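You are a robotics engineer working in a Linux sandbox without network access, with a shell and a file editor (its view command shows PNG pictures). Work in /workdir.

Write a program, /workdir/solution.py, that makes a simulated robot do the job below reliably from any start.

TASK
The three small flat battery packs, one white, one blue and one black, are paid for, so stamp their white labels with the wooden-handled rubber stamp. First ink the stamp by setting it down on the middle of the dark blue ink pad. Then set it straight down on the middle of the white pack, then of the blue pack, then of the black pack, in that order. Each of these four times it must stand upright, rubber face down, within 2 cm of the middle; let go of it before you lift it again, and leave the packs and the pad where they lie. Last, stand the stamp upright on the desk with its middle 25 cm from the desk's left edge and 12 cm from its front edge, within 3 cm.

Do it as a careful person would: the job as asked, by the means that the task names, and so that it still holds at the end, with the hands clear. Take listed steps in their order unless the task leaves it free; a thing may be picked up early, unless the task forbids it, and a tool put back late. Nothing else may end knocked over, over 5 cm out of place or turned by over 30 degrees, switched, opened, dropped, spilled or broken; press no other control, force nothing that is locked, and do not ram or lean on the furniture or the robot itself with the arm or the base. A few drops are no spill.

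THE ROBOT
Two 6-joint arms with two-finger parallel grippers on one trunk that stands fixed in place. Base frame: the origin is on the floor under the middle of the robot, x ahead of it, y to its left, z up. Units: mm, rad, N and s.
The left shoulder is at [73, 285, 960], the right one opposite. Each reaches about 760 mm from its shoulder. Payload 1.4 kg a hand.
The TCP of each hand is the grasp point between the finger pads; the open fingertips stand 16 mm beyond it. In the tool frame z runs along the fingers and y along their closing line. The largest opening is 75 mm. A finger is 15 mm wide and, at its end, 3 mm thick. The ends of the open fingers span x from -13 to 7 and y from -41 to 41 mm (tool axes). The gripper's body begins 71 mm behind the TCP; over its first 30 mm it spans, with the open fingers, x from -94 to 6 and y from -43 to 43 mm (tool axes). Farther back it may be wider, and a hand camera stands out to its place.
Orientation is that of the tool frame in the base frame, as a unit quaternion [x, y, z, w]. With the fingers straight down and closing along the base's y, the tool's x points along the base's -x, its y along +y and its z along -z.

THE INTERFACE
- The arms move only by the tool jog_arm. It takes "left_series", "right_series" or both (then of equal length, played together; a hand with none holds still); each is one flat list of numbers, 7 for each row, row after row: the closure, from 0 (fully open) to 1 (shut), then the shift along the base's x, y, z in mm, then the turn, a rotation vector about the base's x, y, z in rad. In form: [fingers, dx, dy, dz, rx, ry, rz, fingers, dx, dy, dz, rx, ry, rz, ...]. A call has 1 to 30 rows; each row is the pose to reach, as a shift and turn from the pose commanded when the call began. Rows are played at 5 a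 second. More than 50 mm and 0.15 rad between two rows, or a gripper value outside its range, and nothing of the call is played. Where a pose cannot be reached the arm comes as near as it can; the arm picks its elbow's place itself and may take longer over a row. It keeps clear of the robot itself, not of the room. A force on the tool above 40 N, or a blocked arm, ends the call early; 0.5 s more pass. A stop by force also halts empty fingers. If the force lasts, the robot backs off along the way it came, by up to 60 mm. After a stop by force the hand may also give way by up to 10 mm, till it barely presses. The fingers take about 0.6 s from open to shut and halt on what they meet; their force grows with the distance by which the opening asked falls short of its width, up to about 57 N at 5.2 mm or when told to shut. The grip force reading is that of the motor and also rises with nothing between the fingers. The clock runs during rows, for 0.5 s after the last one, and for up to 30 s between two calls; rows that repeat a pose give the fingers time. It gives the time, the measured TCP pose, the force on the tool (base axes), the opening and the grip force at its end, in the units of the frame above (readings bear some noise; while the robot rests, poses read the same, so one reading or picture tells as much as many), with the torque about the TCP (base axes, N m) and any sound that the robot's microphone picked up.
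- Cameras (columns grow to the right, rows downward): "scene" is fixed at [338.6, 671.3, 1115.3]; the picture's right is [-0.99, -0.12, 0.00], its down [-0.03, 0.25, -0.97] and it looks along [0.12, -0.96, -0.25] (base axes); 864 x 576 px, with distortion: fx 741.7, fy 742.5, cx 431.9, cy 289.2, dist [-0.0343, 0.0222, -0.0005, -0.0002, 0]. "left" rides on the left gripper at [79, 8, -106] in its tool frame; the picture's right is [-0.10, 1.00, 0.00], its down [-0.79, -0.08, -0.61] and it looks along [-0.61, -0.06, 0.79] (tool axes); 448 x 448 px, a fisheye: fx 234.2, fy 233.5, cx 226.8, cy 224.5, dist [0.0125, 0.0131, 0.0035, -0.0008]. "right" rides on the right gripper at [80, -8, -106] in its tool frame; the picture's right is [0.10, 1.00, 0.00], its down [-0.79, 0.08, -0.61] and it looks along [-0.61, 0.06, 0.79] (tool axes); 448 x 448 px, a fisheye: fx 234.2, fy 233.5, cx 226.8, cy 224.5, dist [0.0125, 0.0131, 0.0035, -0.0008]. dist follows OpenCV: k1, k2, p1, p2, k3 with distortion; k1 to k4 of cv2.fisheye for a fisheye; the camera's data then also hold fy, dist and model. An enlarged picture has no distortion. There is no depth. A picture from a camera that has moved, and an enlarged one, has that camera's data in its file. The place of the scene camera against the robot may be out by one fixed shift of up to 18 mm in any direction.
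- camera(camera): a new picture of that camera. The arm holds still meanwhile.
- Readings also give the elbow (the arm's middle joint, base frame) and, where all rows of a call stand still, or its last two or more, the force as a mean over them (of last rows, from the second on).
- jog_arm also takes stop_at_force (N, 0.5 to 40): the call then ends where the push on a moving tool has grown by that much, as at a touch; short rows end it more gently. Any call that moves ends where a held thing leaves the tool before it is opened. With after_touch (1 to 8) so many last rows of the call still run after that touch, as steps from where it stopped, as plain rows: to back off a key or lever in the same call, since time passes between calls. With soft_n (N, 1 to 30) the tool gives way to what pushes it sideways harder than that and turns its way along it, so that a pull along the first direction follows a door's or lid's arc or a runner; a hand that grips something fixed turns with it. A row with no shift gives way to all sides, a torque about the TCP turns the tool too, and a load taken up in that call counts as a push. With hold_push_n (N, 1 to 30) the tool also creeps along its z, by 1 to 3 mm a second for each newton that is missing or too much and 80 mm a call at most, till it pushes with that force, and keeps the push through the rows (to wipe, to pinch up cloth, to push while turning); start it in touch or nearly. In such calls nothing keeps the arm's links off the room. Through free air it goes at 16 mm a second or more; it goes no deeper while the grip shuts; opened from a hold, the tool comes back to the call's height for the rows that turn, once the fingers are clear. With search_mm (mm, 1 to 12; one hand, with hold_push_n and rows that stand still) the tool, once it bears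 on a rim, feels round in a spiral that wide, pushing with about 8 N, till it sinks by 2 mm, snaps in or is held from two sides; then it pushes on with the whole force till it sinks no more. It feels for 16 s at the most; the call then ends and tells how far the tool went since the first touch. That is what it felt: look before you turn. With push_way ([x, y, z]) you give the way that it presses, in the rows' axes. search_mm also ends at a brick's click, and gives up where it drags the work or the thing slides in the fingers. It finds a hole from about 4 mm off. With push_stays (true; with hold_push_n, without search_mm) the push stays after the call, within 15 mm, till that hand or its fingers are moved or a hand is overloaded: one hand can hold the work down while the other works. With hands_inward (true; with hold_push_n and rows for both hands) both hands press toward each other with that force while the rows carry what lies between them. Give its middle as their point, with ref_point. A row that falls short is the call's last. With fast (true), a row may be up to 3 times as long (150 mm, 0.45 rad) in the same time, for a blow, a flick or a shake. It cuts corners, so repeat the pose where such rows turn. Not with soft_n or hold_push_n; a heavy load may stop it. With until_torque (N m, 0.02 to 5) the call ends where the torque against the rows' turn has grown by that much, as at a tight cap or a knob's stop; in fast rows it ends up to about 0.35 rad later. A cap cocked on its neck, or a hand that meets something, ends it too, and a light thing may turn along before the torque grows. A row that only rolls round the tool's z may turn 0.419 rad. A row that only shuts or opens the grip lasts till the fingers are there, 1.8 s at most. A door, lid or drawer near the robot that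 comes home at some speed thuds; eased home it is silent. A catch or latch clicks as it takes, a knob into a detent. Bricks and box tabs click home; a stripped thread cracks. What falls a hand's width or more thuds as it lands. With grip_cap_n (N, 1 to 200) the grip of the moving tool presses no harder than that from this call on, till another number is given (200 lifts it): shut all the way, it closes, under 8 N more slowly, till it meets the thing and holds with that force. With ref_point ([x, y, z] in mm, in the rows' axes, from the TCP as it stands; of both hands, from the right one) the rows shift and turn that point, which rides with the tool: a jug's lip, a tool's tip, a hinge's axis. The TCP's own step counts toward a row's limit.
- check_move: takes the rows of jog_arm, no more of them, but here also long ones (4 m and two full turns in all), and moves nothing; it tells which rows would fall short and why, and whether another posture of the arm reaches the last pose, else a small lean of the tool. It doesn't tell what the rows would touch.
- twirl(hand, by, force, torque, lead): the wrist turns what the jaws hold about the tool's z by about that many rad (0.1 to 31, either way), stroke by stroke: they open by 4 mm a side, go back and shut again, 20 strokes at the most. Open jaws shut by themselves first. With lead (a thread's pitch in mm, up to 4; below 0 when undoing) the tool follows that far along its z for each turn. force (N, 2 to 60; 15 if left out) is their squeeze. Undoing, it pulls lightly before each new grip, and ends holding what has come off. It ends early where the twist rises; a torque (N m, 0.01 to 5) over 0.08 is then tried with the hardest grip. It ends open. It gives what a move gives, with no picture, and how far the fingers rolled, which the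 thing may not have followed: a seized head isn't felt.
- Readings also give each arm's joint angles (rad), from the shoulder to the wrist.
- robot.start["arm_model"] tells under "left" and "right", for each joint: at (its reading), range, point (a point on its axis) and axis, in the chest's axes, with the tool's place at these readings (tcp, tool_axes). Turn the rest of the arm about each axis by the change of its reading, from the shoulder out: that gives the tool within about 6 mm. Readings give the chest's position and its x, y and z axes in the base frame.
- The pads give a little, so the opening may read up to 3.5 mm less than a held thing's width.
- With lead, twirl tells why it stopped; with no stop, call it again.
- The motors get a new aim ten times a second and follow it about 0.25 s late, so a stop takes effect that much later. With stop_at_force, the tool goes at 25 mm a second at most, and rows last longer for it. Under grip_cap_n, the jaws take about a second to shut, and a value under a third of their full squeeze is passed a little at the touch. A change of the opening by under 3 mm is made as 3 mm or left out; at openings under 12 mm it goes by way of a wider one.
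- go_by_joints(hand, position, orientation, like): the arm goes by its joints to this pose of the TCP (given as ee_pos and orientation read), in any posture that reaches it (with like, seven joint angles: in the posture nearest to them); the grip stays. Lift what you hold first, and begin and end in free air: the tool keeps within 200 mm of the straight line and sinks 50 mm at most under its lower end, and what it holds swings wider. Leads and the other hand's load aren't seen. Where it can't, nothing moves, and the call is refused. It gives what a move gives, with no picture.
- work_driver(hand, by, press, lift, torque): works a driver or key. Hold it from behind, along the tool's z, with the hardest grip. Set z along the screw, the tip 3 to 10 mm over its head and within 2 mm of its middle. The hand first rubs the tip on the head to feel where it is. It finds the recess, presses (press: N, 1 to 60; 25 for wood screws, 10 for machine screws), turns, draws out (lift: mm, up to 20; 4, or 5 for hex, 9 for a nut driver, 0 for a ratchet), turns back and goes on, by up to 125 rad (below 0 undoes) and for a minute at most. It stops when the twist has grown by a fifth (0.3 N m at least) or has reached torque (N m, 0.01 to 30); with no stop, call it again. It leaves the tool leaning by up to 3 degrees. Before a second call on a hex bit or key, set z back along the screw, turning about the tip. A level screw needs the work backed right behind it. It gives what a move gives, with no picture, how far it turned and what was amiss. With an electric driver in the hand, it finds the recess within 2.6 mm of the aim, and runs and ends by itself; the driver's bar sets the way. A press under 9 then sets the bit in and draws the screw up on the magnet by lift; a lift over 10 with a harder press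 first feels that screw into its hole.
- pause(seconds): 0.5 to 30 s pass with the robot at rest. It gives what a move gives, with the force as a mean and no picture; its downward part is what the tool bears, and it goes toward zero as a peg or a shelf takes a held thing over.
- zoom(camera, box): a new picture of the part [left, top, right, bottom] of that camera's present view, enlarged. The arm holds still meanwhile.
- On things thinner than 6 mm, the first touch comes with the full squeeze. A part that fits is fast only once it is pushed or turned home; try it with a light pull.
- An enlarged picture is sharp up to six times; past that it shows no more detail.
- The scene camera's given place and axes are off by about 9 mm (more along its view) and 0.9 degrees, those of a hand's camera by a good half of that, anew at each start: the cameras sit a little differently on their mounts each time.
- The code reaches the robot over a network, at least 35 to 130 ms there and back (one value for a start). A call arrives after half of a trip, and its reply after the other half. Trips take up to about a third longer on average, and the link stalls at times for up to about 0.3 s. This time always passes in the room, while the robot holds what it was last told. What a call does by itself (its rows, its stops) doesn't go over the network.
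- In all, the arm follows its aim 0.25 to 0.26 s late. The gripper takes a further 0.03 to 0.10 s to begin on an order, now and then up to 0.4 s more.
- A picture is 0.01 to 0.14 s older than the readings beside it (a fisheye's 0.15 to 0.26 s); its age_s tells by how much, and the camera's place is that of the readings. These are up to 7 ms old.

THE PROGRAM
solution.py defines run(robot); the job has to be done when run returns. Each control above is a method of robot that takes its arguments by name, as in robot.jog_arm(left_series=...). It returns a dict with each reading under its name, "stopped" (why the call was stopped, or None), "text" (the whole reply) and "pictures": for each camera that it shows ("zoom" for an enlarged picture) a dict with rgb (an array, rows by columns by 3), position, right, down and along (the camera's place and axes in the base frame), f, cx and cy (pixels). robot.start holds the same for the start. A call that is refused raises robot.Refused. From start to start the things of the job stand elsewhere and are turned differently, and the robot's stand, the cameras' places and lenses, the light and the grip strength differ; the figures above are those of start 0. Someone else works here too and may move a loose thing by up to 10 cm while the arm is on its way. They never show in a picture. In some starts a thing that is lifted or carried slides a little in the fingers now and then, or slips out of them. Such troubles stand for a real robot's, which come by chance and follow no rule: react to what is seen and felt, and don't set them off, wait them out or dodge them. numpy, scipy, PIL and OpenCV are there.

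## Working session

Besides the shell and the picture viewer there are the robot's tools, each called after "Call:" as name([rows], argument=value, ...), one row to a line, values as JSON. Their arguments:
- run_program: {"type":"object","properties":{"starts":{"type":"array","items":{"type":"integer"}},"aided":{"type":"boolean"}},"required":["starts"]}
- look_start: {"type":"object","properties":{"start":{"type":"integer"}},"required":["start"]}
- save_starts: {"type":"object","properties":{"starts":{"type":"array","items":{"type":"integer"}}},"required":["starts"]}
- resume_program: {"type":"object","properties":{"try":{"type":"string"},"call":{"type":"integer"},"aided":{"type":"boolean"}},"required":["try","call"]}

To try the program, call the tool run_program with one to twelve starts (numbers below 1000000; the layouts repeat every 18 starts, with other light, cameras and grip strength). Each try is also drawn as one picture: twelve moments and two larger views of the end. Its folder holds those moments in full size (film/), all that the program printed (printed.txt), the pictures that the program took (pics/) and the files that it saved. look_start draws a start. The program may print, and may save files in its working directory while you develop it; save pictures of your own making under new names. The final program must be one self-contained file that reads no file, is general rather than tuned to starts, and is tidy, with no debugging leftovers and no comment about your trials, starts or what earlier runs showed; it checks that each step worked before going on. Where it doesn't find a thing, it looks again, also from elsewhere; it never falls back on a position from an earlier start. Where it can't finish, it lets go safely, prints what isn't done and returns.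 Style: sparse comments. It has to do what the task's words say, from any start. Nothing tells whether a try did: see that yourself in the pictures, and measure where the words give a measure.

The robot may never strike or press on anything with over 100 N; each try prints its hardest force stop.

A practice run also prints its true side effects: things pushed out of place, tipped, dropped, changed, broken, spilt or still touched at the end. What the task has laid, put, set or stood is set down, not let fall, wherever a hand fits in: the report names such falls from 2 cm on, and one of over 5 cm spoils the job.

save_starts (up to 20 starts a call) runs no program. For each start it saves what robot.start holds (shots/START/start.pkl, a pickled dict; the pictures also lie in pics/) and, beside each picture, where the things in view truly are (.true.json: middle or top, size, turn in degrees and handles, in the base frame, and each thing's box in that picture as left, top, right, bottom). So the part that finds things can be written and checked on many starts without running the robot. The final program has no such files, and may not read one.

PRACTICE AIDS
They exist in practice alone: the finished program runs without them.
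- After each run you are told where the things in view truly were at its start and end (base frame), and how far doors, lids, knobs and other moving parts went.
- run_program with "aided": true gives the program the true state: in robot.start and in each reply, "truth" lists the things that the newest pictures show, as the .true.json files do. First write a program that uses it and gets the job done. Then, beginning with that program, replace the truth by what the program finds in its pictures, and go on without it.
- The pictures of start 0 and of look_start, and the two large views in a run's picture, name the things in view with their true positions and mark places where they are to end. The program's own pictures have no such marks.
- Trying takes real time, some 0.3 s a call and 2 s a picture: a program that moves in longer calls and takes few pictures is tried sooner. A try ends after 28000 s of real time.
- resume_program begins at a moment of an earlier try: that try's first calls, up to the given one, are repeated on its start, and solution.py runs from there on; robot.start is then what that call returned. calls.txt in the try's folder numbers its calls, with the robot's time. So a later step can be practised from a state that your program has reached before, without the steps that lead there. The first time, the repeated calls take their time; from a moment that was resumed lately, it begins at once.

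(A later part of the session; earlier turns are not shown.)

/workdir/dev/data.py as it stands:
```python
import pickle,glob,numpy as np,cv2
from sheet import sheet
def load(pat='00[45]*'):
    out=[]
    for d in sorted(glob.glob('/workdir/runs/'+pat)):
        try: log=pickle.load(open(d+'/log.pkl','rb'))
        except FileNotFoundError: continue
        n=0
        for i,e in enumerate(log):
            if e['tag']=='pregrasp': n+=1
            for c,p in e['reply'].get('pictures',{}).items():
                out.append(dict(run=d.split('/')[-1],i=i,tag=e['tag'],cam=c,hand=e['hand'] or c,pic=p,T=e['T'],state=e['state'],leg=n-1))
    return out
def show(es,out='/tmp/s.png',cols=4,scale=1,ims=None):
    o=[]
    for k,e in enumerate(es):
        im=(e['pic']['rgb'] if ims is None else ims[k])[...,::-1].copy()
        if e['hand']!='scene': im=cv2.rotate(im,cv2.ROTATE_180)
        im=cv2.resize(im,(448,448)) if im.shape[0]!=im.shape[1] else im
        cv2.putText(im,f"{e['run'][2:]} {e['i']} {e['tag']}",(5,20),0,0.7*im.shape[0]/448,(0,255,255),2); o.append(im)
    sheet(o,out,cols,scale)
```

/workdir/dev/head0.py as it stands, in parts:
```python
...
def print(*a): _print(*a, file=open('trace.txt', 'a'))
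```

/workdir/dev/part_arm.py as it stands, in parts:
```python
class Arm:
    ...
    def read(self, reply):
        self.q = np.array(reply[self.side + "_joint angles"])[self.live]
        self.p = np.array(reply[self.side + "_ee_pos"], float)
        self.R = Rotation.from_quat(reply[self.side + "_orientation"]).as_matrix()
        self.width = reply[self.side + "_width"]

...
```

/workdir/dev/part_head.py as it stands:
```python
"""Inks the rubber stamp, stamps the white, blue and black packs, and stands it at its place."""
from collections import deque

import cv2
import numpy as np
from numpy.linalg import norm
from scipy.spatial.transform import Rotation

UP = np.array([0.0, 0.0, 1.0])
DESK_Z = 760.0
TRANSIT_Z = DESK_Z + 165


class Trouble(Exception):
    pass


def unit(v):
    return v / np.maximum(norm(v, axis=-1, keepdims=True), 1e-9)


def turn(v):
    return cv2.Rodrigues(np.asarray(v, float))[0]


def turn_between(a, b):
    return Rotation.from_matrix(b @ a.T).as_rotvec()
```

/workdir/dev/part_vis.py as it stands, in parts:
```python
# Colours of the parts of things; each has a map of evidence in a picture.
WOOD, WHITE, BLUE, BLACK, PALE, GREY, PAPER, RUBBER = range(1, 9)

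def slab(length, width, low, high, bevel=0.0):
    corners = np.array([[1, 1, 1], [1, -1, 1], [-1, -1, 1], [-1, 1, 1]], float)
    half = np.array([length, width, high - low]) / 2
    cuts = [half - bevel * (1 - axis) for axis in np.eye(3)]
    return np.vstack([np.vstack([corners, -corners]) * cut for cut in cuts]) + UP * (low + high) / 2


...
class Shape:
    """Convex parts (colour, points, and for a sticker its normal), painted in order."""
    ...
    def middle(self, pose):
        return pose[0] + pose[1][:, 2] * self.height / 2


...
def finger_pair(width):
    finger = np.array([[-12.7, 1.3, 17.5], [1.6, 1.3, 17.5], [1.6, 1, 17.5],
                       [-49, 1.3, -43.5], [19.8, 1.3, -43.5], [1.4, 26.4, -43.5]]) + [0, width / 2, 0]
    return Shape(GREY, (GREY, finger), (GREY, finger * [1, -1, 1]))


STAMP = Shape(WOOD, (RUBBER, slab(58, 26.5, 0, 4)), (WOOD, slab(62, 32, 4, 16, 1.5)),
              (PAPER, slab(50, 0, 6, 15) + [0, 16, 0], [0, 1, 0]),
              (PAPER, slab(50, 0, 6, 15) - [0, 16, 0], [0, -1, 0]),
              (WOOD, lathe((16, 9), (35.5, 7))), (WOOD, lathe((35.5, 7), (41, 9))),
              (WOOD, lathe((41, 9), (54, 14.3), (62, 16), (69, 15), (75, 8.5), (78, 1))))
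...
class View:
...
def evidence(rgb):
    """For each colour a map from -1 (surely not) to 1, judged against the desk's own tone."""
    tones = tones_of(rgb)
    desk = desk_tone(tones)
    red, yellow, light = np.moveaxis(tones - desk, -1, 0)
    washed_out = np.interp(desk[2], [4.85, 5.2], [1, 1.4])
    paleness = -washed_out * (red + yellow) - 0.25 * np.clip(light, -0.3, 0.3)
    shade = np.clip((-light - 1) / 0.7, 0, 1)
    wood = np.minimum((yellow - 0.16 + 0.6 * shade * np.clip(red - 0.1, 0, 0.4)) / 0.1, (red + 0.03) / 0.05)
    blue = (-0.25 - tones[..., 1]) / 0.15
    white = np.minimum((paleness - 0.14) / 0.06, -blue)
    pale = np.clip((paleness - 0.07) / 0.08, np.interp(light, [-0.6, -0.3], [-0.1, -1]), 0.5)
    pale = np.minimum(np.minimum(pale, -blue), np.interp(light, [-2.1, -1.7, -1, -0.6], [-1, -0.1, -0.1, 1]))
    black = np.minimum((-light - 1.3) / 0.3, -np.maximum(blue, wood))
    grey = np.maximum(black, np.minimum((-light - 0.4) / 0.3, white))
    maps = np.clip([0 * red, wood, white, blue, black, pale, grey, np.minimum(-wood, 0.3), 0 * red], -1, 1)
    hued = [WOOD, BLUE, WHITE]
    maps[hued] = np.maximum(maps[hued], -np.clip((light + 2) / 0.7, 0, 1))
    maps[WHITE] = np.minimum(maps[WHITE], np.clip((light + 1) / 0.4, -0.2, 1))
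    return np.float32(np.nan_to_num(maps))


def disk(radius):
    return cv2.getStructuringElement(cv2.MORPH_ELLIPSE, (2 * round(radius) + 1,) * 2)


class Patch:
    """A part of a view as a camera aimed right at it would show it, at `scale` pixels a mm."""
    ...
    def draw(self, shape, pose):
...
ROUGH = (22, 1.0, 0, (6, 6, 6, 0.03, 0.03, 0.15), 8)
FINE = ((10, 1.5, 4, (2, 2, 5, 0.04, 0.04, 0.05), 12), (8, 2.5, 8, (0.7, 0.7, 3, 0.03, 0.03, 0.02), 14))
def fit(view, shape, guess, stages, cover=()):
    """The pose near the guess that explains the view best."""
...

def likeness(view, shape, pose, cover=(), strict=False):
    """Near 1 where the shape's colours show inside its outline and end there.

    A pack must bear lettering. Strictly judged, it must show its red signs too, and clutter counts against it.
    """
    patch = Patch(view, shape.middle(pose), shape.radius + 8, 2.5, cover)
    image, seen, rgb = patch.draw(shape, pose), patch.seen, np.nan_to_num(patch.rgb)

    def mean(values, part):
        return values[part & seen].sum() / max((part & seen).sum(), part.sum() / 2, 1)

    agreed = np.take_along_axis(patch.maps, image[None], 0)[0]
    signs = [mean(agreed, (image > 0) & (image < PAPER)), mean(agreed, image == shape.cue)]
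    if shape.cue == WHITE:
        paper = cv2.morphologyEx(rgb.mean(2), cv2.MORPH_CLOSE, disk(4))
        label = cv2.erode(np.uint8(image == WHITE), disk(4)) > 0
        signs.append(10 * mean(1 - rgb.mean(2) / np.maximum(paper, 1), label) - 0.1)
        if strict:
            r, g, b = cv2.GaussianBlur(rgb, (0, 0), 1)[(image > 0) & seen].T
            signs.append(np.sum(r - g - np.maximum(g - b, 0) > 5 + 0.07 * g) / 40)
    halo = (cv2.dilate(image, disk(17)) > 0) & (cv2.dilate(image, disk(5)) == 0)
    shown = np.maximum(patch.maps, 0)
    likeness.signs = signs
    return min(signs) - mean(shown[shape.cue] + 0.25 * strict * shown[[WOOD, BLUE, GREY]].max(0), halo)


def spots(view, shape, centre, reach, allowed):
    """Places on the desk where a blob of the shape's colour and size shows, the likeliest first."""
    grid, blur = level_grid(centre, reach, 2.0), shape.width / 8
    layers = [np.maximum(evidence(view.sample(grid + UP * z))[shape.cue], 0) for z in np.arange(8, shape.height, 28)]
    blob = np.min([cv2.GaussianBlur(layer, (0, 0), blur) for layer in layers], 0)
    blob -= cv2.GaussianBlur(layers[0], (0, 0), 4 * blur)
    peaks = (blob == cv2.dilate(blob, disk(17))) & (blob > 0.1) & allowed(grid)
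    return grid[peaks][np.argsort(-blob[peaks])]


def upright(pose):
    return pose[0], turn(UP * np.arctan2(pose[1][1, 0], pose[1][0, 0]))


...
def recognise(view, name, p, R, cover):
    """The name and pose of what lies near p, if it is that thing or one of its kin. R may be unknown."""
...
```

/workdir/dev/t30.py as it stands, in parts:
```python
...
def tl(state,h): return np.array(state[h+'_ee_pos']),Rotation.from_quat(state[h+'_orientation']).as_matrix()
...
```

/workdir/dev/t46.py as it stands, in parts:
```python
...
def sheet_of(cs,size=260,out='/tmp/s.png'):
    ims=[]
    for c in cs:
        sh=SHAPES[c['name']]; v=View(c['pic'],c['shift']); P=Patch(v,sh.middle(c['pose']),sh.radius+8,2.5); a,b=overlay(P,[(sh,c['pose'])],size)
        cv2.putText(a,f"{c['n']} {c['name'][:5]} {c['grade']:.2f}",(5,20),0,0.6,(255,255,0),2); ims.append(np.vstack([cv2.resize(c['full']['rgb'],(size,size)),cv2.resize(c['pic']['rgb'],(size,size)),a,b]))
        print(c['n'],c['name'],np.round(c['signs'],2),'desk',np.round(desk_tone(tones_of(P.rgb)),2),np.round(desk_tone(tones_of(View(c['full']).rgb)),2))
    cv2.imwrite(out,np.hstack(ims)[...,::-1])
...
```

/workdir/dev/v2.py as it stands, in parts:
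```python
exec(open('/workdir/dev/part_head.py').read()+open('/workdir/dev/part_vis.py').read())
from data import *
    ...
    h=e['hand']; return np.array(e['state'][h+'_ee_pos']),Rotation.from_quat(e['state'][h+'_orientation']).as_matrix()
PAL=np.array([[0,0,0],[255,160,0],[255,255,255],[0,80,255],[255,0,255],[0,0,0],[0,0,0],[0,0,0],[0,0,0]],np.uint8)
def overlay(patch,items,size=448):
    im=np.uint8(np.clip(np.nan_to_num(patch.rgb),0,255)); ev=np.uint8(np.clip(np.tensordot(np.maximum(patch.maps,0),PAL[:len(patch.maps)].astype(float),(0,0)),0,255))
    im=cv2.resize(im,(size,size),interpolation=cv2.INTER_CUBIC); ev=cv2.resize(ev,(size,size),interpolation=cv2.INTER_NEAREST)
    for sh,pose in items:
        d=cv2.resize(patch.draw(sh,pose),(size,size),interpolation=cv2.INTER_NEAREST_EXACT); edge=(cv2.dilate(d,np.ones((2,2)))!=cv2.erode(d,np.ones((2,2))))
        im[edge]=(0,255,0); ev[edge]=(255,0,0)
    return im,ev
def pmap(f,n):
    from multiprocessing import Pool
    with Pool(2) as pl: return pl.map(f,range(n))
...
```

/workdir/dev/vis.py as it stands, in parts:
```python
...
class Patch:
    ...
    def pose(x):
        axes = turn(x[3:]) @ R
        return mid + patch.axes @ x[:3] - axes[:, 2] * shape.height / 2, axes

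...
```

View /tmp/s.png

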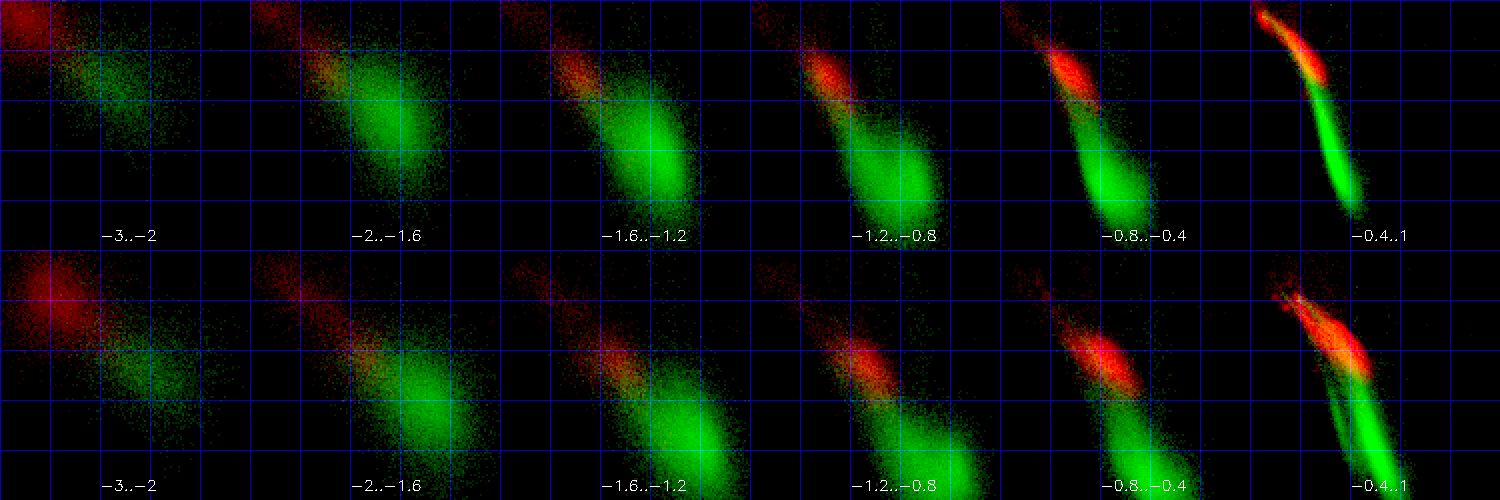

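```bash
cd /workdir/dev; python - <<'E'
import numpy as np
d=np.load('/tmp/px.npz'); I,H=d['I'],d['H']
for lo,hi in((-3,-2.2),(-2.2,-1.9),(-1.9,-1.6),(-1.6,-1.3),(-1.3,-1),(-1,-.7),(-.7,-.4),(-.4,-.2),(-.2,0),(0,1)):
    a=I[(I[:,2]>lo)&(I[:,2]<hi)]; b=H[(H[:,2]>lo)&(H[:,2]<hi)]; out=[]
    for w in(0,0.5,1):
        x=a[:,1]+w*a[:,0]; y=b[:,1]+w*b[:,0]; ts=np.arange(-.2,.9,.01); e=[(x<t).sum()+(y>t).sum() for t in ts]; k=np.argmin(e); out.append(f'w{w}: t{ts[k]:.2f} miss{(x<ts[k]).mean():.3f} false{(y>ts[k]).mean():.3f}')
    print(lo,hi,len(a),len(b),*out,np.round(np.percentile(b[:,0]+b[:,1],[90,99]),2),np.round(np.percentile(a[:,0]+a[:,1],[1,10]),2))
E
```

```text
-3 -2.2 886 5524 w0: t0.06 miss0.323 false0.035 w0.5: t0.11 miss0.161 false0.019 w1: t0.16 miss0.126 false0.020 [-0.05  0.24] [-0.29  0.11]
-2.2 -1.9 6588 4545 w0: t0.00 miss0.045 false0.139 w0.5: t0.10 miss0.033 false0.084 w1: t0.17 miss0.029 false0.078 [0.13 0.42] [0.08 0.29]
-1.9 -1.6 20195 3283 w0: t0.02 miss0.012 false0.363 w0.5: t0.18 miss0.017 false0.202 w1: t0.27 miss0.016 false0.173 [0.35 0.68] [0.23 0.49]
-1.6 -1.3 34338 4097 w0: t0.17 miss0.018 false0.184 w0.5: t0.31 miss0.016 false0.098 w1: t0.41 miss0.014 false0.097 [0.41 0.84] [0.37 0.7 ]
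-1.3 -1 36189 6859 w0: t0.26 miss0.016 false0.049 w0.5: t0.38 miss0.017 false0.043 w1: t0.50 miss0.017 false0.041 [0.41 0.62] [0.37 0.83]
-1 -0.7 30242 13843 w0: t0.31 miss0.028 false0.017 w0.5: t0.42 miss0.030 false0.017 w1: t0.53 miss0.031 false0.017 [0.4  0.55] [0.31 0.74]
-0.7 -0.4 35453 24669 w0: t0.26 miss0.019 false0.007 w0.5: t0.34 miss0.020 false0.007 w1: t0.43 miss0.023 false0.007 [0.3  0.41] [0.25 0.68]
-0.4 -0.2 31041 25740 w0: t0.18 miss0.011 false0.006 w0.5: t0.25 miss0.014 false0.002 w1: t0.30 miss0.014 false0.003 [0.2  0.27] [0.25 0.58]
-0.2 0 24344 48613 w0: t0.14 miss0.019 false0.001 w0.5: t0.17 miss0.019 false0.001 w1: t0.20 miss0.018 false0.002 [0.1  0.16] [0.1  0.45]
0 1 10324 92026 w0: t0.06 miss0.073 false0.001 w0.5: t0.08 miss0.078 false0.001 w1: t0.11 miss0.088 false0.001 [0.02 0.06] [-0.28  0.13]
```

```bash
cd /workdir/dev; cat > t55.py <<'E'
from t46 import *
import v2,sys
NOTES=[]
v2.note=lambda *a: NOTES.append(a)
A=pickle.load(open('/tmp/stamps.pkl','rb'))
good=[c for c in A if c['tilt']<3 and c['err']<45 and c['grade']>0.2 and abs(c['pose'][0][2]-765)<30 and c['tag']!='measure_place_zoom']
hard=[c for c in good if c['grade']<0.75]; S=hard+[c for c in good if c['grade']>=0.75][::5]
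neg=[c for c in A if c['tilt']>60 or c['err']>70 and c['grade']>-0.3]
def one(k):
    c=(S+neg)[k]; v=View(c['pic'],c['shift']); rng=np.random.default_rng(k); out=[]
    if k>=len(S):
        NOTES.clear(); recognise(v,'stamp',c['p'],None,()); return [NOTES[0]]
    p,R=upright(c['pose'])
    for g in((p,R),(p+np.r_[rng.normal(0,12,2),rng.normal(0,4)],turn(UP*rng.normal(0,.2))@R),(p+np.r_[rng.normal(0,15,2),0],None)):
        NOTES.clear(); recognise(v,'stamp',*g,()); out.append(NOTES[0])
    return out
if __name__=='__main__':
    O=pmap(one,len(S)+len(neg)); pickle.dump(O,open(f'/tmp/o55{sys.argv[1]}.pkl','wb'))
    lk=lambda n:n[4]-(0.12 if n[4]>min(n[6:])-n[5]+1e-9 else 0)
    G=np.array([[n[4] for n in o] for o in O[:len(S)]]); D=np.array([[norm(n[3][0]+61*n[3][1][:,2]-o[0][3][0]-61*o[0][3][1][:,2]) for n in o[1:]] for o in O[:len(S)]])
    print(len(S),len(hard),'grades',np.round(np.percentile(G,[0,2,10,50],axis=0),2).T.tolist(),'dev',np.round(np.percentile(D,[50,90,98,100],axis=0),1).T.tolist())
    for c,g,d,o in zip(S,G,D,O):
        if g.min()<0.45 or d.max()>12: print(c['run'][4:],c['n'],c['tag'],np.round(g,2),np.round(d),round(norm(c['pose'][0]-c['pic']['position'])),round(norm(c['pose'][0]-o[0][3][0])))
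    print('lying',np.round(sorted(o[0][4] for c,o in zip(neg,O[len(S):]) if c['tilt']>60 and c['err']<70)[::-1][:25],2))
    print('false',np.round(sorted(o[0][4] for c,o in zip(neg,O[len(S):]) if c['err']>=70)[::-1][:15],2))
E
time python t55.py a | cut -c1-200 | tail -32; python - <<'E'
s=open('/workdir/dev/part_vis.py').read()
a=s.index("    shade = np.clip("); b=s.index("    blue = (-0.25")
s=s[:a]+"""    shadow_hue = np.interp(light, [-2.2, -1.2, -0.8, 0], [0.08, 0.39, 0.41, 0.18])
    wood = np.minimum((yellow + red / 2 - shadow_hue) / 0.12, (red + 0.03) / 0.05)
"""+s[b:]
open('/workdir/dev/part_vis.py','w').write(s)
E
python t55.py b | cut -c1-200
```

```text
179 86 grades [[0.37, 0.55, 0.63, 0.9], [-0.82, 0.38, 0.63, 0.9], [-2.5, 0.23, 0.44, 0.72]] dev [[0.2, 0.8, 4.7, 84.0], [0.3, 1.8, 25.5, 165.3]]
start1006 66 take_zoom [0.77 0.77 0.55] [ 0. 21.] 145 0
start1006 108 take_zoom [ 0.87 -0.82  0.7 ] [76.  0.] 140 0
start401 203 take_zoom [0.57 0.57 0.4 ] [0. 0.] 151 0
start401 222 take_zoom [0.67 0.   0.49] [84.  0.] 151 0
start401 236 take_zoom [0.62 0.61 0.44] [0. 0.] 151 1
start401 250 take_zoom [0.58 0.59 0.41] [0. 0.] 150 1
start401 265 take_zoom [0.61 0.61 0.42] [0. 0.] 149 0
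start401 280 take_zoom [0.61 0.61 0.44] [0. 0.] 150 0
start405 70 stamp_on_zoom [0.61 0.62 0.4 ] [0. 0.] 205 0
start405 79 take_zoom [0.64 0.64 0.45] [0. 0.] 158 0
start404 227 take_zoom [0.6  0.6  0.42] [0. 0.] 132 3
start404 231 take_zoom [0.62 0.63 0.44] [0. 0.] 142 1
start409 54 take_zoom [0.71 0.7  0.23] [0. 3.] 146 0
start415 20 take_zoom [0.53 0.58 0.42] [5. 3.] 219 13
start415 30 take_zoom [0.39 0.39 0.23] [1. 1.] 159 1
start415 34 take_zoom [0.37 0.37 0.51] [ 0. 33.] 150 0
start415 37 take_zoom [0.37 0.37 0.49] [ 0. 31.] 150 1
start415 87 take_zoom [0.57 0.58 0.37] [1. 0.] 250 1
start415 90 take_zoom [0.63 0.63 0.42] [0. 0.] 193 0
start415 97 take_zoom [0.58 0.58 0.07] [0. 3.] 148 0
start415 125 take_zoom [0.64 0.64 0.21] [0. 4.] 148 0
start404 218 take_zoom [0.79 0.79 0.44] [0. 3.] 240 0
start409 51 take_zoom [0.76 0.77 0.25] [0. 4.] 140 0
start413 91 take_zoom [0.81 0.82 0.35] [ 0. 50.] 146 0
start414 56 take_zoom [ 0.91  0.9  -2.5 ] [  0. 165.] 148 0
lying [0.58 0.57 0.56 0.56 0.55 0.54 0.52 0.51 0.5  0.49 0.49 0.47 0.45 0.45
 0.45 0.45 0.43 0.43 0.42 0.42 0.42 0.41 0.41 0.4  0.4 ]
false [ 0.41  0.37  0.34  0.33  0.3   0.28  0.24  0.23  0.15  0.02 -0.16 -0.2
 -0.47 -0.6  -0.61]
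179 86 grades [[0.39, 0.48, 0.59, 0.84], [-0.69, 0.46, 0.58, 0.85], [-2.58, 0.24, 0.39, 0.67]] dev [[0.3, 0.7, 2.0, 79.1], [0.3, 1.0, 3.5, 180.0]]
start1006 108 take_zoom [ 0.78 -0.69  0.61] [73.  0.] 140 1
start1009 43 stamp_on_zoom [0.65 0.64 0.44] [0. 0.] 207 0
start401 203 take_zoom [0.47 0.47 0.29] [0. 1.] 151 0
start401 204 take_zoom [0.54 0.55 0.36] [0. 0.] 150 1
start401 222 take_zoom [0.6  0.   0.42] [79.  0.] 151 0
start401 236 take_zoom [0.49 0.49 0.32] [0. 0.] 151 0
start401 250 take_zoom [0.47 0.47 0.3 ] [0. 0.] 150 1
start401 265 take_zoom [0.48 0.48 0.31] [0. 0.] 149 1
start401 280 take_zoom [0.48 0.48 0.31] [0. 0.] 150 1
start401 281 take_zoom [0.59 0.59 0.42] [0. 0.] 143 7
start404 54 take_zoom [0.59 0.58 0.39] [0. 0.] 138 1
start405 70 stamp_on_zoom [0.58 0.6  0.37] [0. 0.] 205 0
start405 79 take_zoom [0.61 0.62 0.42] [0. 0.] 158 0
start401 133 take_zoom [0.61 0.61 0.45] [0. 0.] 153 0
start404 66 take_zoom [0.68 0.68 0.45] [0. 1.] 137 3
start404 138 take_zoom [0.59 0.59 0.44] [0. 0.] 149 0
start404 227 take_zoom [0.56 0.56 0.38] [0. 1.] 132 2
start404 231 take_zoom [0.58 0.58 0.39] [0. 0.] 142 0
start408 194 take_zoom [0.44 0.44 0.28] [0. 0.] 154 0
start409 54 take_zoom [0.68 0.68 0.2 ] [0. 3.] 146 0
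start411 53 take_zoom [0.6  0.6  0.32] [0. 2.] 146 0
start411 134 take_zoom [0.53 0.49 0.35] [6. 3.] 264 2
start411 173 take_zoom [0.54 0.53 0.38] [0. 0.] 144 0
start415 20 take_zoom [0.39 0.37 0.4 ] [1. 1.] 219 54
start415 59 take_zoom [0.65 0.62 0.45] [1. 0.] 137 3
start415 87 take_zoom [0.59 0.58 0.36] [0. 1.] 250 1
start415 90 take_zoom [0.63 0.63 0.42] [0. 0.] 193 1
start415 97 take_zoom [0.57 0.58 0.11] [0. 1.] 148 0
start415 125 take_zoom [0.57 0.57 0.4 ] [0. 0.] 148 0
start409 51 take_zoom [0.74 0.74 0.37] [0. 4.] 140 0
start413 91 take_zoom [ 0.73  0.73 -1.37] [  0. 180.] 146 0
start414 56 take_zoom [ 0.88  0.88 -2.58] [  0. 172.] 148 0
lying [0.51 0.5  0.48 0.48 0.47 0.47 0.47 0.46 0.45 0.44 0.44 0.43 0.43 0.43
 0.43 0.42 0.41 0.41 0.41 0.4  0.39 0.39 0.39 0.37 0.36]
false [0.83 0.48 0.39 0.35 0.33 0.32 0.31 0.31 0.31 0.3  0.29 0.27 0.22 0.
 0.  ]
real	2m44.479s
user	5m11.233s
sys	0m8.361s
```

```bash
cd /workdir/dev; cat > t56.py <<'E'
from t55 import *
O=pickle.load(open('/tmp/o55b.pkl','rb')); L=[]
for c,o in zip(S+neg,O):
    if (c['run'][-3:],c['n']) in (('401',203),('408',194),('415',20),('415',97)) and len(o)>1: L.append(dict(c,pose=o[0][3],grade=o[0][4]))
N=sorted([(o[0][4],k) for k,o in enumerate(O) if k>=len(S) and (S+neg)[k]['err']>=70])[::-1][:3]
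for g,k in N: L.append(dict((S+neg)[k],pose=O[k][0][3],grade=g))
sheet_of(L,size=220)
E
python t56.py
```

```text
203 stamp [0.   0.23 0.23] desk [0.18 0.16 4.45] [0.19 0.18 4.45]
194 stamp [0.   0.57 0.57] desk [0.2  0.24 4.21] [0.18 0.2  4.56]
20 stamp [0.   0.57 0.57] desk [0.13 0.1  4.85] [0.11 0.14 4.77]
97 stamp [0.38 0.85 0.85] desk [0.13 0.2  4.53] [0.21 0.21 4.69]
23 stamp [0.21 0.73 0.73] desk [0.19 0.17 4.93] [0.17 0.16 4.99]
165 stamp [0.61 0.69 0.69] desk [0.2  0.24 4.69] [0.18 0.22 4.72]
191 stamp [1.36 0.66 0.66] desk [0.08 0.21 4.02] [0.18 0.2  4.77]
```

View /tmp/s.png

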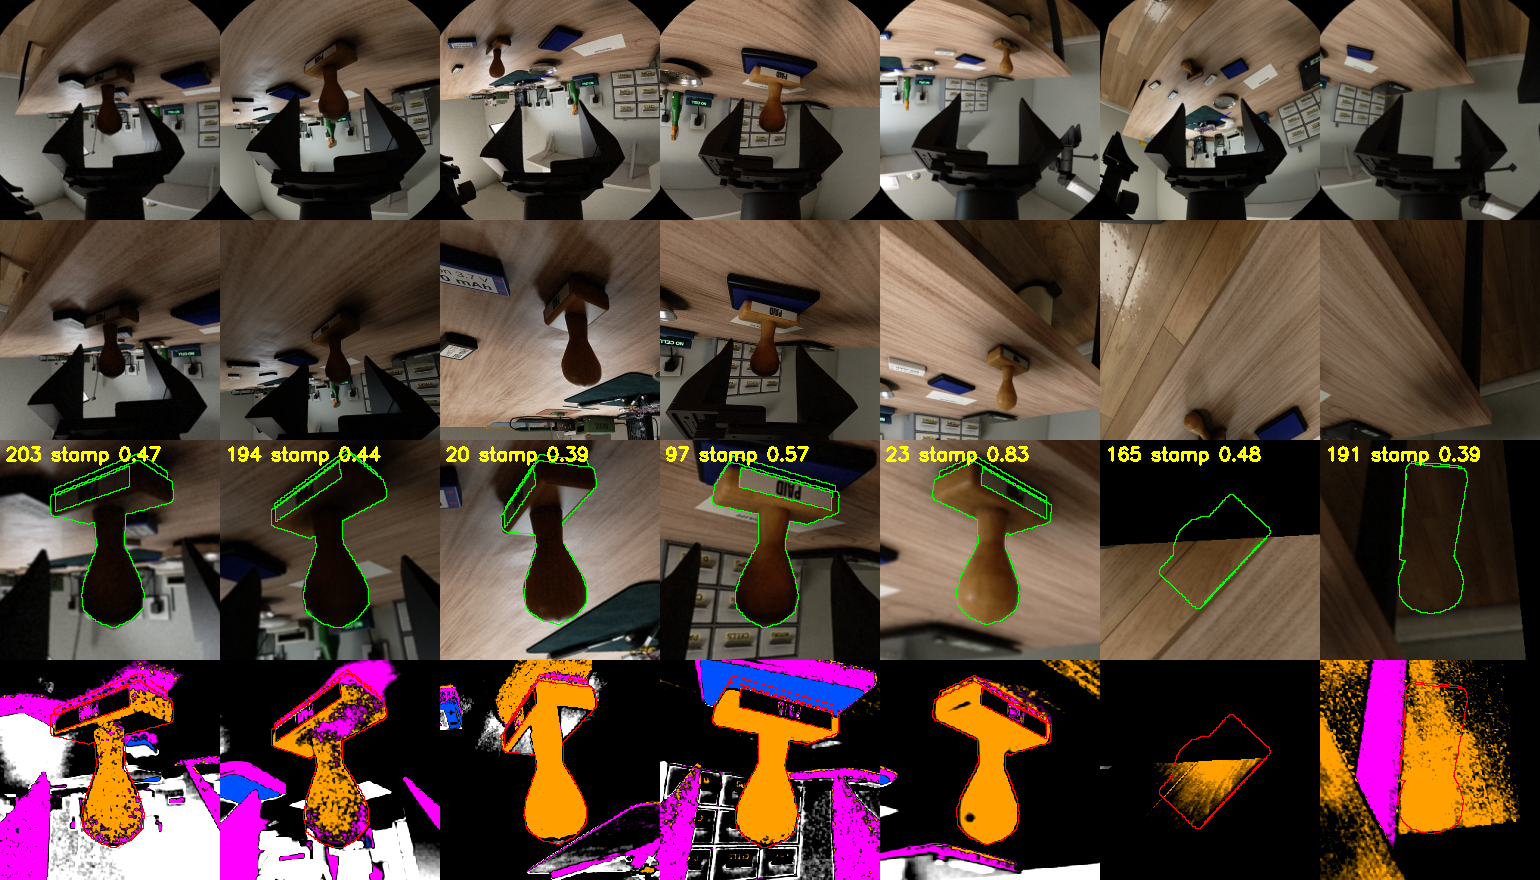

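```bash
cd /workdir/dev; cat > t57.py <<'E'
from t55 import *
O=pickle.load(open('/tmp/o55b.pkl','rb')); AL=S+neg
def one(k):
    c=AL[k]; pose=O[k][0][3]; v=View(c['pic'],c['shift']); P=Patch(v,STAMP.middle(pose),STAMP.radius+8,2.5); im=P.draw(STAMP,pose)
    m=np.uint8(im>0); rim=(m>cv2.erode(m,disk(1))); out=[]
    for r in(1,2):
        e=cv2.dilate(np.maximum(*P.edges),disk(r))[rim]
        out+=[e.mean(),(e>0.35).mean(),(e>0.5).mean()]
    return out+[O[k][0][4]]
R=np.array(pmap(one,len(AL)))
pos=np.arange(len(AL))<len(S); ly=np.array([c['tilt']>60 and c['err']<70 for c in AL])&(R[:,-1]>0.25); fa=~pos&np.array([c['err']>=70 for c in AL])&(R[:,-1]>0.2)
print('pos',np.round(np.percentile(R[pos],[0,2,10,50],axis=0),2),sep='\n'); print('lying',ly.sum(),np.round(np.percentile(R[ly],[10,50,90,100],axis=0),2),sep='\n'); print('false',np.round(R[fa],2),sep='\n')
E
python t57.py
```

```text
pos
[[0.45 0.59 0.31 0.49 0.61 0.41 0.39]
 [0.53 0.76 0.47 0.57 0.79 0.59 0.48]
 [0.6  0.85 0.62 0.65 0.91 0.7  0.59]
 [0.73 0.95 0.76 0.78 0.98 0.84 0.84]]
lying
55
[[0.33 0.42 0.17 0.38 0.51 0.23 0.29]
 [0.41 0.52 0.3  0.47 0.63 0.39 0.35]
 [0.52 0.63 0.43 0.6  0.73 0.53 0.47]
 [0.59 0.66 0.55 0.68 0.77 0.63 0.51]]
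false
[[0.49 0.66 0.47 0.57 0.69 0.61 0.31]
 [0.28 0.36 0.2  0.33 0.45 0.28 0.22]
 [0.21 0.26 0.1  0.23 0.3  0.13 0.31]
 [0.21 0.29 0.14 0.23 0.32 0.16 0.29]
 [0.38 0.42 0.16 0.44 0.55 0.2  0.27]
 [0.2  0.25 0.09 0.23 0.31 0.14 0.33]
 [0.19 0.23 0.09 0.22 0.3  0.14 0.32]
 [0.41 0.4  0.3  0.45 0.49 0.33 0.39]
 [0.22 0.29 0.14 0.24 0.32 0.16 0.35]
 [0.2  0.27 0.14 0.23 0.3  0.18 0.31]
 [0.49 0.79 0.39 0.51 0.85 0.45 0.83]
 [0.26 0.22 0.1  0.31 0.33 0.16 0.3 ]
 [0.16 0.21 0.02 0.18 0.24 0.03 0.48]]
```

```bash
cd /workdir/dev; python - <<'E'
s=open('part_vis.py').read()
a=s.index("def likeness("); b=s.index("def spots(")
s=s[:a]+'''def likeness(view, shape, pose, cover, strict=False):
    """Near 1 where the shape's colours show inside its outline and end there.

    A pack must bear lettering. Strictly judged, it must show its red signs too, and clutter counts against it.
    """
    patch = Patch(view, shape.middle(pose), shape.radius + 8, 2.5, cover)
    image, seen, rgb = patch.draw(shape, pose), patch.seen, np.nan_to_num(patch.rgb)

    def mean(values, part):
        return values[part & seen].sum() / max((part & seen).sum(), part.sum() / 2, 1)

    agreed = np.take_along_axis(patch.maps, image[None], 0)[0]
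    signs = [mean(agreed, (image > 0) & (image < PAPER)), mean(agreed, image == shape.cue)]
    if shape is STAMP:
        outline = (image > 0) & (cv2.erode(image, disk(1)) == 0)
        signs.append(2 * mean(cv2.dilate(np.maximum(*patch.edges), disk(1)) > 0.35, outline) - 0.85)
    elif shape.cue == WHITE:
        paper = cv2.morphologyEx(rgb.mean(2), cv2.MORPH_CLOSE, disk(4))
        label = cv2.erode(np.uint8(image == WHITE), disk(4)) > 0
        signs.append(10 * mean(1 - rgb.mean(2) / np.maximum(paper, 1), label) - 0.1)
        if strict:
            r, g, b = cv2.GaussianBlur(rgb, (0, 0), 1)[(image > 0) & seen].T
            signs.append(np.sum(r - g - np.maximum(g - b, 0) > 5 + 0.07 * g) / 40)
    halo = (cv2.dilate(image, disk(17)) > 0) & (cv2.dilate(image, disk(5)) == 0)
    shown = np.maximum(patch.maps, 0)
    likeness.signs = signs
    return min(signs) - mean(shown[shape.cue] + 0.25 * strict * shown[[WOOD, BLUE, GREY]].max(0), halo)


'''+s[b:]
open('part_vis.py','w').write(s)
E
cat > t58.py <<'E'
from t46 import *
H=[]
for d in sorted(glob.glob('/workdir/runs/01[679]_*')+glob.glob('/workdir/runs/021_*')):
    log=pickle.load(open(d+'/log.pkl','rb')); mounts={}
    for i,e in enumerate(log):
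        if i and e['reply'].get('pictures'):
            z=e
        if e['tag']=='note':
            x=e['note']
            if x[0]=='mount': mounts[x[1]]=x[2]
            if x[0]=='recognise' and x[1]=='stamp': tp=tl(z['state'],z['hand']); g=(x[3][0]-tp[0])@tp[1],tp[1].T@x[3][1]
            if x[0]=='held':
                tp=tl(z['state'],z['hand']); H.append(dict(run=d.split('/')[-1],i=i,pic=z['reply']['pictures'][z['hand']],shift=-tp[1]@mounts[z['hand']],tp=tp,guess=(tp[0]+tp[1]@g[0],tp[1]@g[1]),old=x[1],w=x[4]))
def one(k):
    c=H[k]; v=View(c['pic'],c['shift']); pose=fit(v,STAMP,c['guess'],(ROUGH,*FINE)); cover=[(finger_pair(c['w']),c['tp'])]
    a=likeness(v,STAMP,pose,()); sa=likeness.signs; b=likeness(v,STAMP,pose,cover); sb=likeness.signs
    return [c['old'],a,sa[1],sa[2],b,sb[1],sb[2],norm(pose[0]-c['guess'][0]),np.degrees(norm(pose[1][:,2]-c['guess'][1][:,2]))]
if __name__=='__main__':
    R=np.array(pmap(one,len(H))); print(len(R)); print(np.round(np.percentile(R,[0,2,10,50,90,98,100],axis=0),2))
    for c,r in zip(H,R):
        if r[4]<0.42 or r[7]>5: print(c['run'],c['i'],np.round(r,2))
E
python t58.py
```

```text
181
[[0.46 0.41 0.43 0.51 0.41 0.43 0.56 0.39 0.05]
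 [0.49 0.43 0.45 0.67 0.44 0.45 0.76 0.5  0.09]
 [0.65 0.58 0.67 0.75 0.6  0.68 0.86 0.82 0.22]
 [0.74 0.72 0.76 0.93 0.77 0.77 1.05 1.88 0.64]
 [0.8  0.8  0.83 1.02 0.83 0.83 1.13 3.77 1.77]
 [0.85 0.86 0.87 1.06 0.87 0.88 1.15 6.52 5.82]
 [0.87 0.87 0.89 1.11 0.89 0.9  1.15 7.4  7.27]]
019_start401 96 [0.65 0.65 0.69 0.95 0.68 0.69 1.07 6.58 1.65]
019_start401 112 [0.7  0.71 0.72 0.9  0.72 0.73 1.05 6.61 1.25]
019_start404 124 [0.67 0.58 0.58 0.67 0.59 0.6  0.73 6.32 2.95]
019_start404 147 [0.57 0.56 0.57 0.73 0.57 0.58 0.81 7.4  5.65]
019_start404 213 [0.47 0.43 0.45 0.71 0.44 0.47 0.79 5.7  6.08]
019_start404 330 [0.54 0.41 0.43 1.   0.41 0.43 1.05 1.65 1.13]
021_start415 110 [0.75 0.7  0.73 0.98 0.74 0.74 1.05 5.71 6.42]
021_start415 118 [0.73 0.65 0.69 1.11 0.68 0.69 1.15 6.47 7.27]
021_start415 124 [0.74 0.65 0.67 1.05 0.67 0.68 1.15 6.88 7.04]
```

```bash
cd /workdir/dev; sed -i 's/def likeness(view, shape, pose, cover, strict=False)/def likeness(view, shape, pose, cover=(), strict=False)/' part_vis.py; cat > t59.py <<'E'
from t58 import *
ims=[]
for c in H:
    if (c['run'],c['i']) in (('019_start404',124),('019_start404',147),('019_start404',213),('019_start404',330),('019_start401',96)):
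        v=View(c['pic'],c['shift']); pose=fit(v,STAMP,c['guess'],(ROUGH,*FINE)); P=Patch(v,STAMP.middle(pose),STAMP.radius+8,2.5); P.rgb=P.rgb*2
        a,b=overlay(P,[(STAMP,pose)],300); g,_=overlay(P,[(STAMP,c['guess'])],300); ims.append(np.vstack([a,g,b])); print(np.round((pose[0]-c['guess'][0])@c['tp'][1],1))
cv2.imwrite('/tmp/s.png',np.hstack(ims)[...,::-1])
E
python t59.py
```

```text
[-6.5  0.9  0.5]
[ 0.2 -1.5  6.1]
[-0.7 -2.3  7. ]
[ 0.1 -2.1  5.3]
[-0.7 -0.5  1.4]
```

View /tmp/s.png

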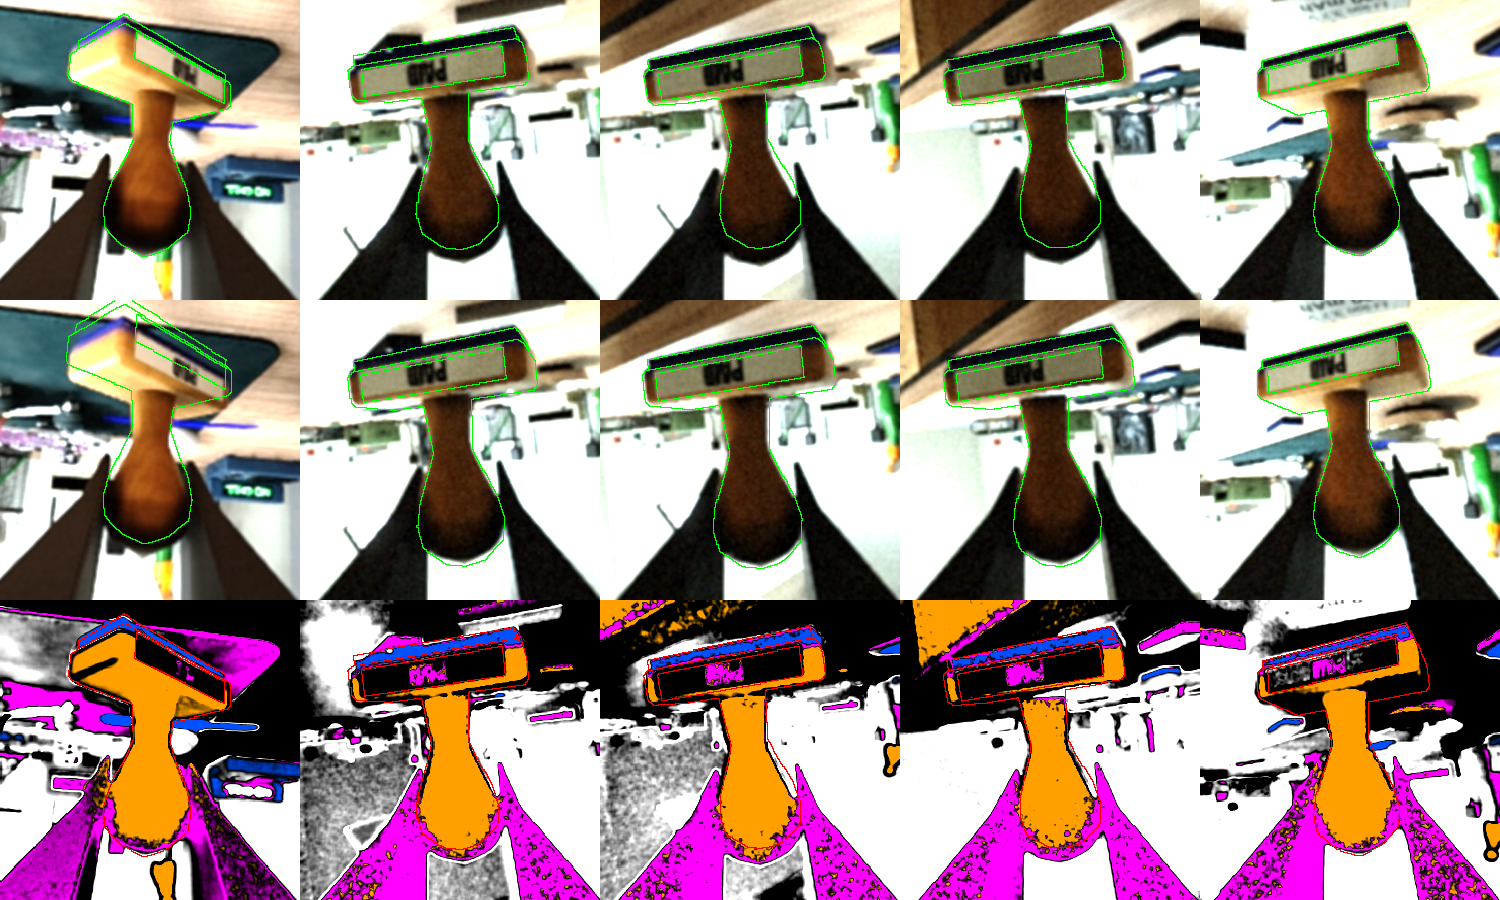

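```bash
cd /workdir/dev; grep -m3 -B3 "held" ../runs/019_start401/trace.txt | cut -c1-150; python - <<'E'
s=open('part_vis.py').read()
def rep(a,b):
    global s
    assert s.count(a)==1,a
    s=s.replace(a,b)
rep("WOOD, WHITE, BLUE, BLACK, PALE, GREY, PAPER, RUBBER = range(1, 9)","WOOD, WHITE, BLUE, BLACK, PALE, GREY, PAPER, RUBBER, GLOSS = range(1, 10)")
rep("""              (PAPER, slab(50, 0, 6, 15) + [0, 16, 0], [0, 1, 0]),
""","""              (GLOSS, slab(60, 30, 16, 16), UP),
              (PAPER, slab(50, 0, 6, 15) + [0, 16, 0], [0, 1, 0]),
""")
rep("""    maps = np.clip([0 * red, wood, white, blue, black, pale, grey, np.minimum(-wood, 0.3), 0 * red], -1, 1)
""","""    paper, gloss, blank = np.minimum(-wood, 0.3), np.maximum(wood, -0.3), 0 * red
    maps = np.clip([blank, wood, white, blue, black, pale, grey, paper, blank, gloss], -1, 1)
""")
open('part_vis.py','w').write(s)
s=open('v2.py').read(); s=s.replace("[0,0,0],[0,0,0]],np.uint8)","[0,0,0],[0,0,0],[0,0,0]],np.uint8)"); open('v2.py','w').write(s)
E
python t58.py; python t55.py c | cut -c1-200
```

```text
[25 29.1] recognise stamp [462.4  38.7 756. ] [463.9  39.8 757.6] 1.00 0.00 0.88 0.88   || [456.  39. 799.] z760.0 t0
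[25 29.1] take 0 [-0.1 -0.4 -0.5] [0.7 0.9 1.5]   || [456.  39. 799.] z760.0 t0
[26 30.8] closed 29.20   || [456.  39. 799.] z760.0 t0
[29 34.3] held 0.86 [ 1.5 -0.1  1.6] 1.46 29.20   || [500. 103. 831.] z792.0 t0
[30 34.3] recognise ink pad [506.6 107.1 757.6] [571.6 160.4 750.1] -0.00 0.00 -0.00 0.00   || [500. 103. 831.] z792.0 t0
[31 34.3] recognise ink pad [560.6  43.1 757.6] [554.5  41.5 759.5] 0.87 0.00 0.87 0.99   || [500. 103. 831.] z792.0 t0
[31 34.3] way [ 48.5 -63.9 -20.1] 1.97 0.13   || [500. 103. 831.] z792.0 t0
[33 37.5] held 0.87 [-0.4  0.1 -0.1] 0.18 29.20   || [543.  42. 828.] z789.0 t0
--
[48 51.6] recognise stamp [557.   40.5 768.5] [557.6  40.6 767.9] 0.97 0.00 0.85 0.85   || [551.  40. 810.] z771.0 t0
[48 51.6] take 0 [1.1 0.4 2.1] [-0.2  0.5 -0.6]   || [551.  40. 810.] z771.0 t0
[49 53.8] closed 29.50   || [551.  40. 810.] z771.0 t0
[52 60.0] held 0.65 [-1.5  0.4  0.3] 0.99 29.50   || [ 644. -280.  835.] z796.0 t0
181
[[0.46 0.38 0.4  0.46 0.39 0.42 0.5  0.32 0.06]
 [0.49 0.53 0.55 0.61 0.56 0.56 0.68 0.45 0.12]
 [0.65 0.6  0.65 0.73 0.66 0.67 0.8  0.92 0.33]
 [0.74 0.68 0.72 0.89 0.73 0.74 1.   1.94 1.06]
 [0.8  0.76 0.8  1.02 0.81 0.81 1.12 3.74 2.75]
 [0.85 0.83 0.84 1.07 0.84 0.84 1.15 6.2  4.27]
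 [0.87 0.85 0.89 1.1  0.89 0.89 1.15 7.15 7.09]]
017_start404 142 [0.46 0.54 0.54 0.69 0.55 0.55 0.77 5.38 3.24]
019_start401 96 [0.65 0.65 0.68 0.93 0.68 0.69 1.06 6.72 2.27]
019_start401 112 [0.7  0.67 0.69 0.85 0.7  0.7  0.98 6.75 2.05]
019_start404 147 [0.57 0.53 0.53 0.76 0.56 0.56 0.8  5.6  4.42]
019_start404 213 [0.47 0.38 0.4  0.84 0.39 0.42 0.93 1.04 2.71]
021_start414 55 [0.72 0.66 0.68 0.74 0.71 0.72 0.77 5.46 3.78]
021_start415 110 [0.75 0.74 0.76 0.98 0.78 0.78 1.04 6.29 7.09]
021_start415 118 [0.73 0.76 0.8  1.1  0.81 0.82 1.15 6.14 6.83]
021_start415 124 [0.74 0.77 0.79 1.05 0.8  0.81 1.15 7.15 6.93]
179 86 grades [[0.35, 0.56, 0.66, 0.87], [-1.68, 0.3, 0.65, 0.86], [-2.81, -0.09, 0.46, 0.69]] dev [[0.3, 1.1, 6.5, 125.7], [0.3, 1.3, 13.8, 187.4]]
start1006 108 take_zoom [ 0.82 -0.71  0.66] [71.  0.] 140 1
start1009 43 stamp_on_zoom [0.61 0.61 0.42] [0. 0.] 207 0
start1009 68 stamp_on_zoom [ 0.75 -1.68  0.61] [126.   1.] 207 1
start401 222 take_zoom [ 0.79 -0.85  0.62] [85.  0.] 151 1
start404 54 take_zoom [0.64 0.64 0.45] [0. 0.] 138 2
start405 70 stamp_on_zoom [0.55 0.56 0.34] [0. 0.] 205 0
start405 79 take_zoom [0.56 0.57 0.37] [0. 0.] 158 0
start405 135 take_zoom [0.57 0.58 0.4 ] [0. 0.] 157 0
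start408 194 take_zoom [0.45 0.45 0.29] [0. 0.] 154 1
start409 54 take_zoom [ 0.64  0.63 -0.6 ] [ 0. 24.] 146 0
start415 20 take_zoom [0.56 0.4  0.57] [3. 1.] 219 54
start415 87 take_zoom [0.48 0.52 0.32] [2. 1.] 250 0
start415 90 take_zoom [0.61 0.6  0.38] [0. 0.] 193 1
start415 93 take_zoom [0.64 0.65 0.44] [0. 0.] 145 0
start415 97 take_zoom [0.56 0.57 0.15] [0. 1.] 148 0
start415 125 take_zoom [0.61 0.61 0.44] [0. 0.] 148 0
start416 18 take_zoom [0.35 0.18 0.81] [10.  6.] 306 20
start409 51 take_zoom [0.69 0.7  0.35] [0. 4.] 140 0
start413 91 take_zoom [ 0.81  0.81 -1.79] [  0. 187.] 146 0
start414 56 take_zoom [ 0.83  0.83 -2.81] [  0. 159.] 148 0
start421 134 take_zoom [ 0.9  0.9 -0.4] [ 0. 45.] 154 1
lying [ 0.22  0.22  0.21  0.21  0.2   0.19  0.18  0.18  0.15  0.12  0.08  0.06
  0.05  0.05  0.05  0.04  0.03  0.02  0.01 -0.01 -0.01 -0.02 -0.04 -0.04
 -0.04]
false [ 0.75  0.17  0.16  0.14  0.07 -0.11 -0.15 -0.18 -0.2  -0.22 -0.23 -0.26
 -0.27 -0.28 -0.32]
```

```bash
cd /workdir/dev; cat > t60.py <<'E'
from t46 import *
import v2
H=[]
for d in sorted(glob.glob('/workdir/runs/01[679]_*')+glob.glob('/workdir/runs/021_*')):
    log=pickle.load(open(d+'/log.pkl','rb')); mounts={}; slid=False
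    for i,e in enumerate(log):
        if i and e['reply'].get('pictures'): z=e
        if e['tag']=='note':
            x=e['note']
            if x[0]=='mount': mounts[x[1]]=x[2]
            if x[0]=='SLID': slid=abs(x[1])>0
            if x[0]=='recognise' and x[1]=='stamp' and x[4]>0.3: tp=tl(z['state'],z['hand']); last=dict(pic=z['reply']['pictures'].get('zoom'),shift=-tp[1]@mounts[z['hand']],pose=x[3])
            if x[0]=='closed': take=dict(last,tp=tl(e['state'],z['hand']))
            if x[0]=='held' and not slid:
                tp=tl(z['state'],z['hand']); H.append(dict(run=d.split('/')[-1],i=i,pic=z['reply']['pictures'][z['hand']],shift=-tp[1]@mounts[z['hand']],tp=tp,take=take))
def variants():
    parts=[(STAMP.colours[k],STAMP.points[STAMP.ends[k]:STAMP.ends[k+1]],STAMP.normals[k]) for k in range(len(STAMP.colours))]
    return [Shape(WOOD,*[p for p in parts if p[0]!=GLOSS]),STAMP]
def one(k):
    c=H[k]; t=c['take']; out=[]
    for sh in variants():
        p,R=fit(View(t['pic'],t['shift']),sh,upright(t['pose']),(ROUGH,*FINE)); g=(p-t['tp'][0])@t['tp'][1],t['tp'][1].T@R
        guess=c['tp'][0]+c['tp'][1]@g[0],c['tp'][1]@g[1]; pose=fit(View(c['pic'],c['shift']),sh,guess,(ROUGH,*FINE))
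        knob=(pose[0]+61*pose[1][:,2]-c['tp'][0])@c['tp'][1]
        out+=[norm(pose[0]-guess[0]),np.degrees(norm(pose[1][:,2]-guess[1][:,2])),np.degrees(norm(R[:2,2])),abs(knob[1])]
    return out
if __name__=='__main__':
    R=np.array(pmap(one,len(H))); print(len(R)); print(np.round(np.percentile(R,[10,50,75,90,98,100],axis=0),2))
E
python t60.py
```

```text
Traceback (most recent call last):
  File "/workdir/dev/t60.py", line 12, in <module>
    if x[0]=='recognise' and x[1]=='stamp' and x[4]>0.3: tp=tl(z['state'],z['hand']); last=dict(pic=z['reply']['pictures'].get('zoom'),shift=-tp[1]@mounts[z['hand']],pose=x[3])
                                                                                                                                                    ~~~~~~^^^^^^^^^^^
KeyError: 'left'
```

```bash
cd /workdir/dev; sed -i "s/mounts\[z\['hand'\]\]/mounts.get(z['hand'],np.zeros(3))/g" t60.py; python t60.py
```

```text
163
[[0.64 0.21 1.04 0.07 0.61 0.3  1.17 0.07]
 [1.41 0.75 2.96 0.3  1.46 1.05 2.73 0.32]
 [2.2  1.28 3.8  0.49 2.3  1.87 3.61 0.53]
 [3.04 2.   5.3  0.84 3.16 2.65 5.38 0.74]
 [5.98 4.14 6.22 1.14 4.93 5.25 6.49 1.06]
 [8.72 5.28 6.49 1.32 7.22 6.06 6.53 1.14]]
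```

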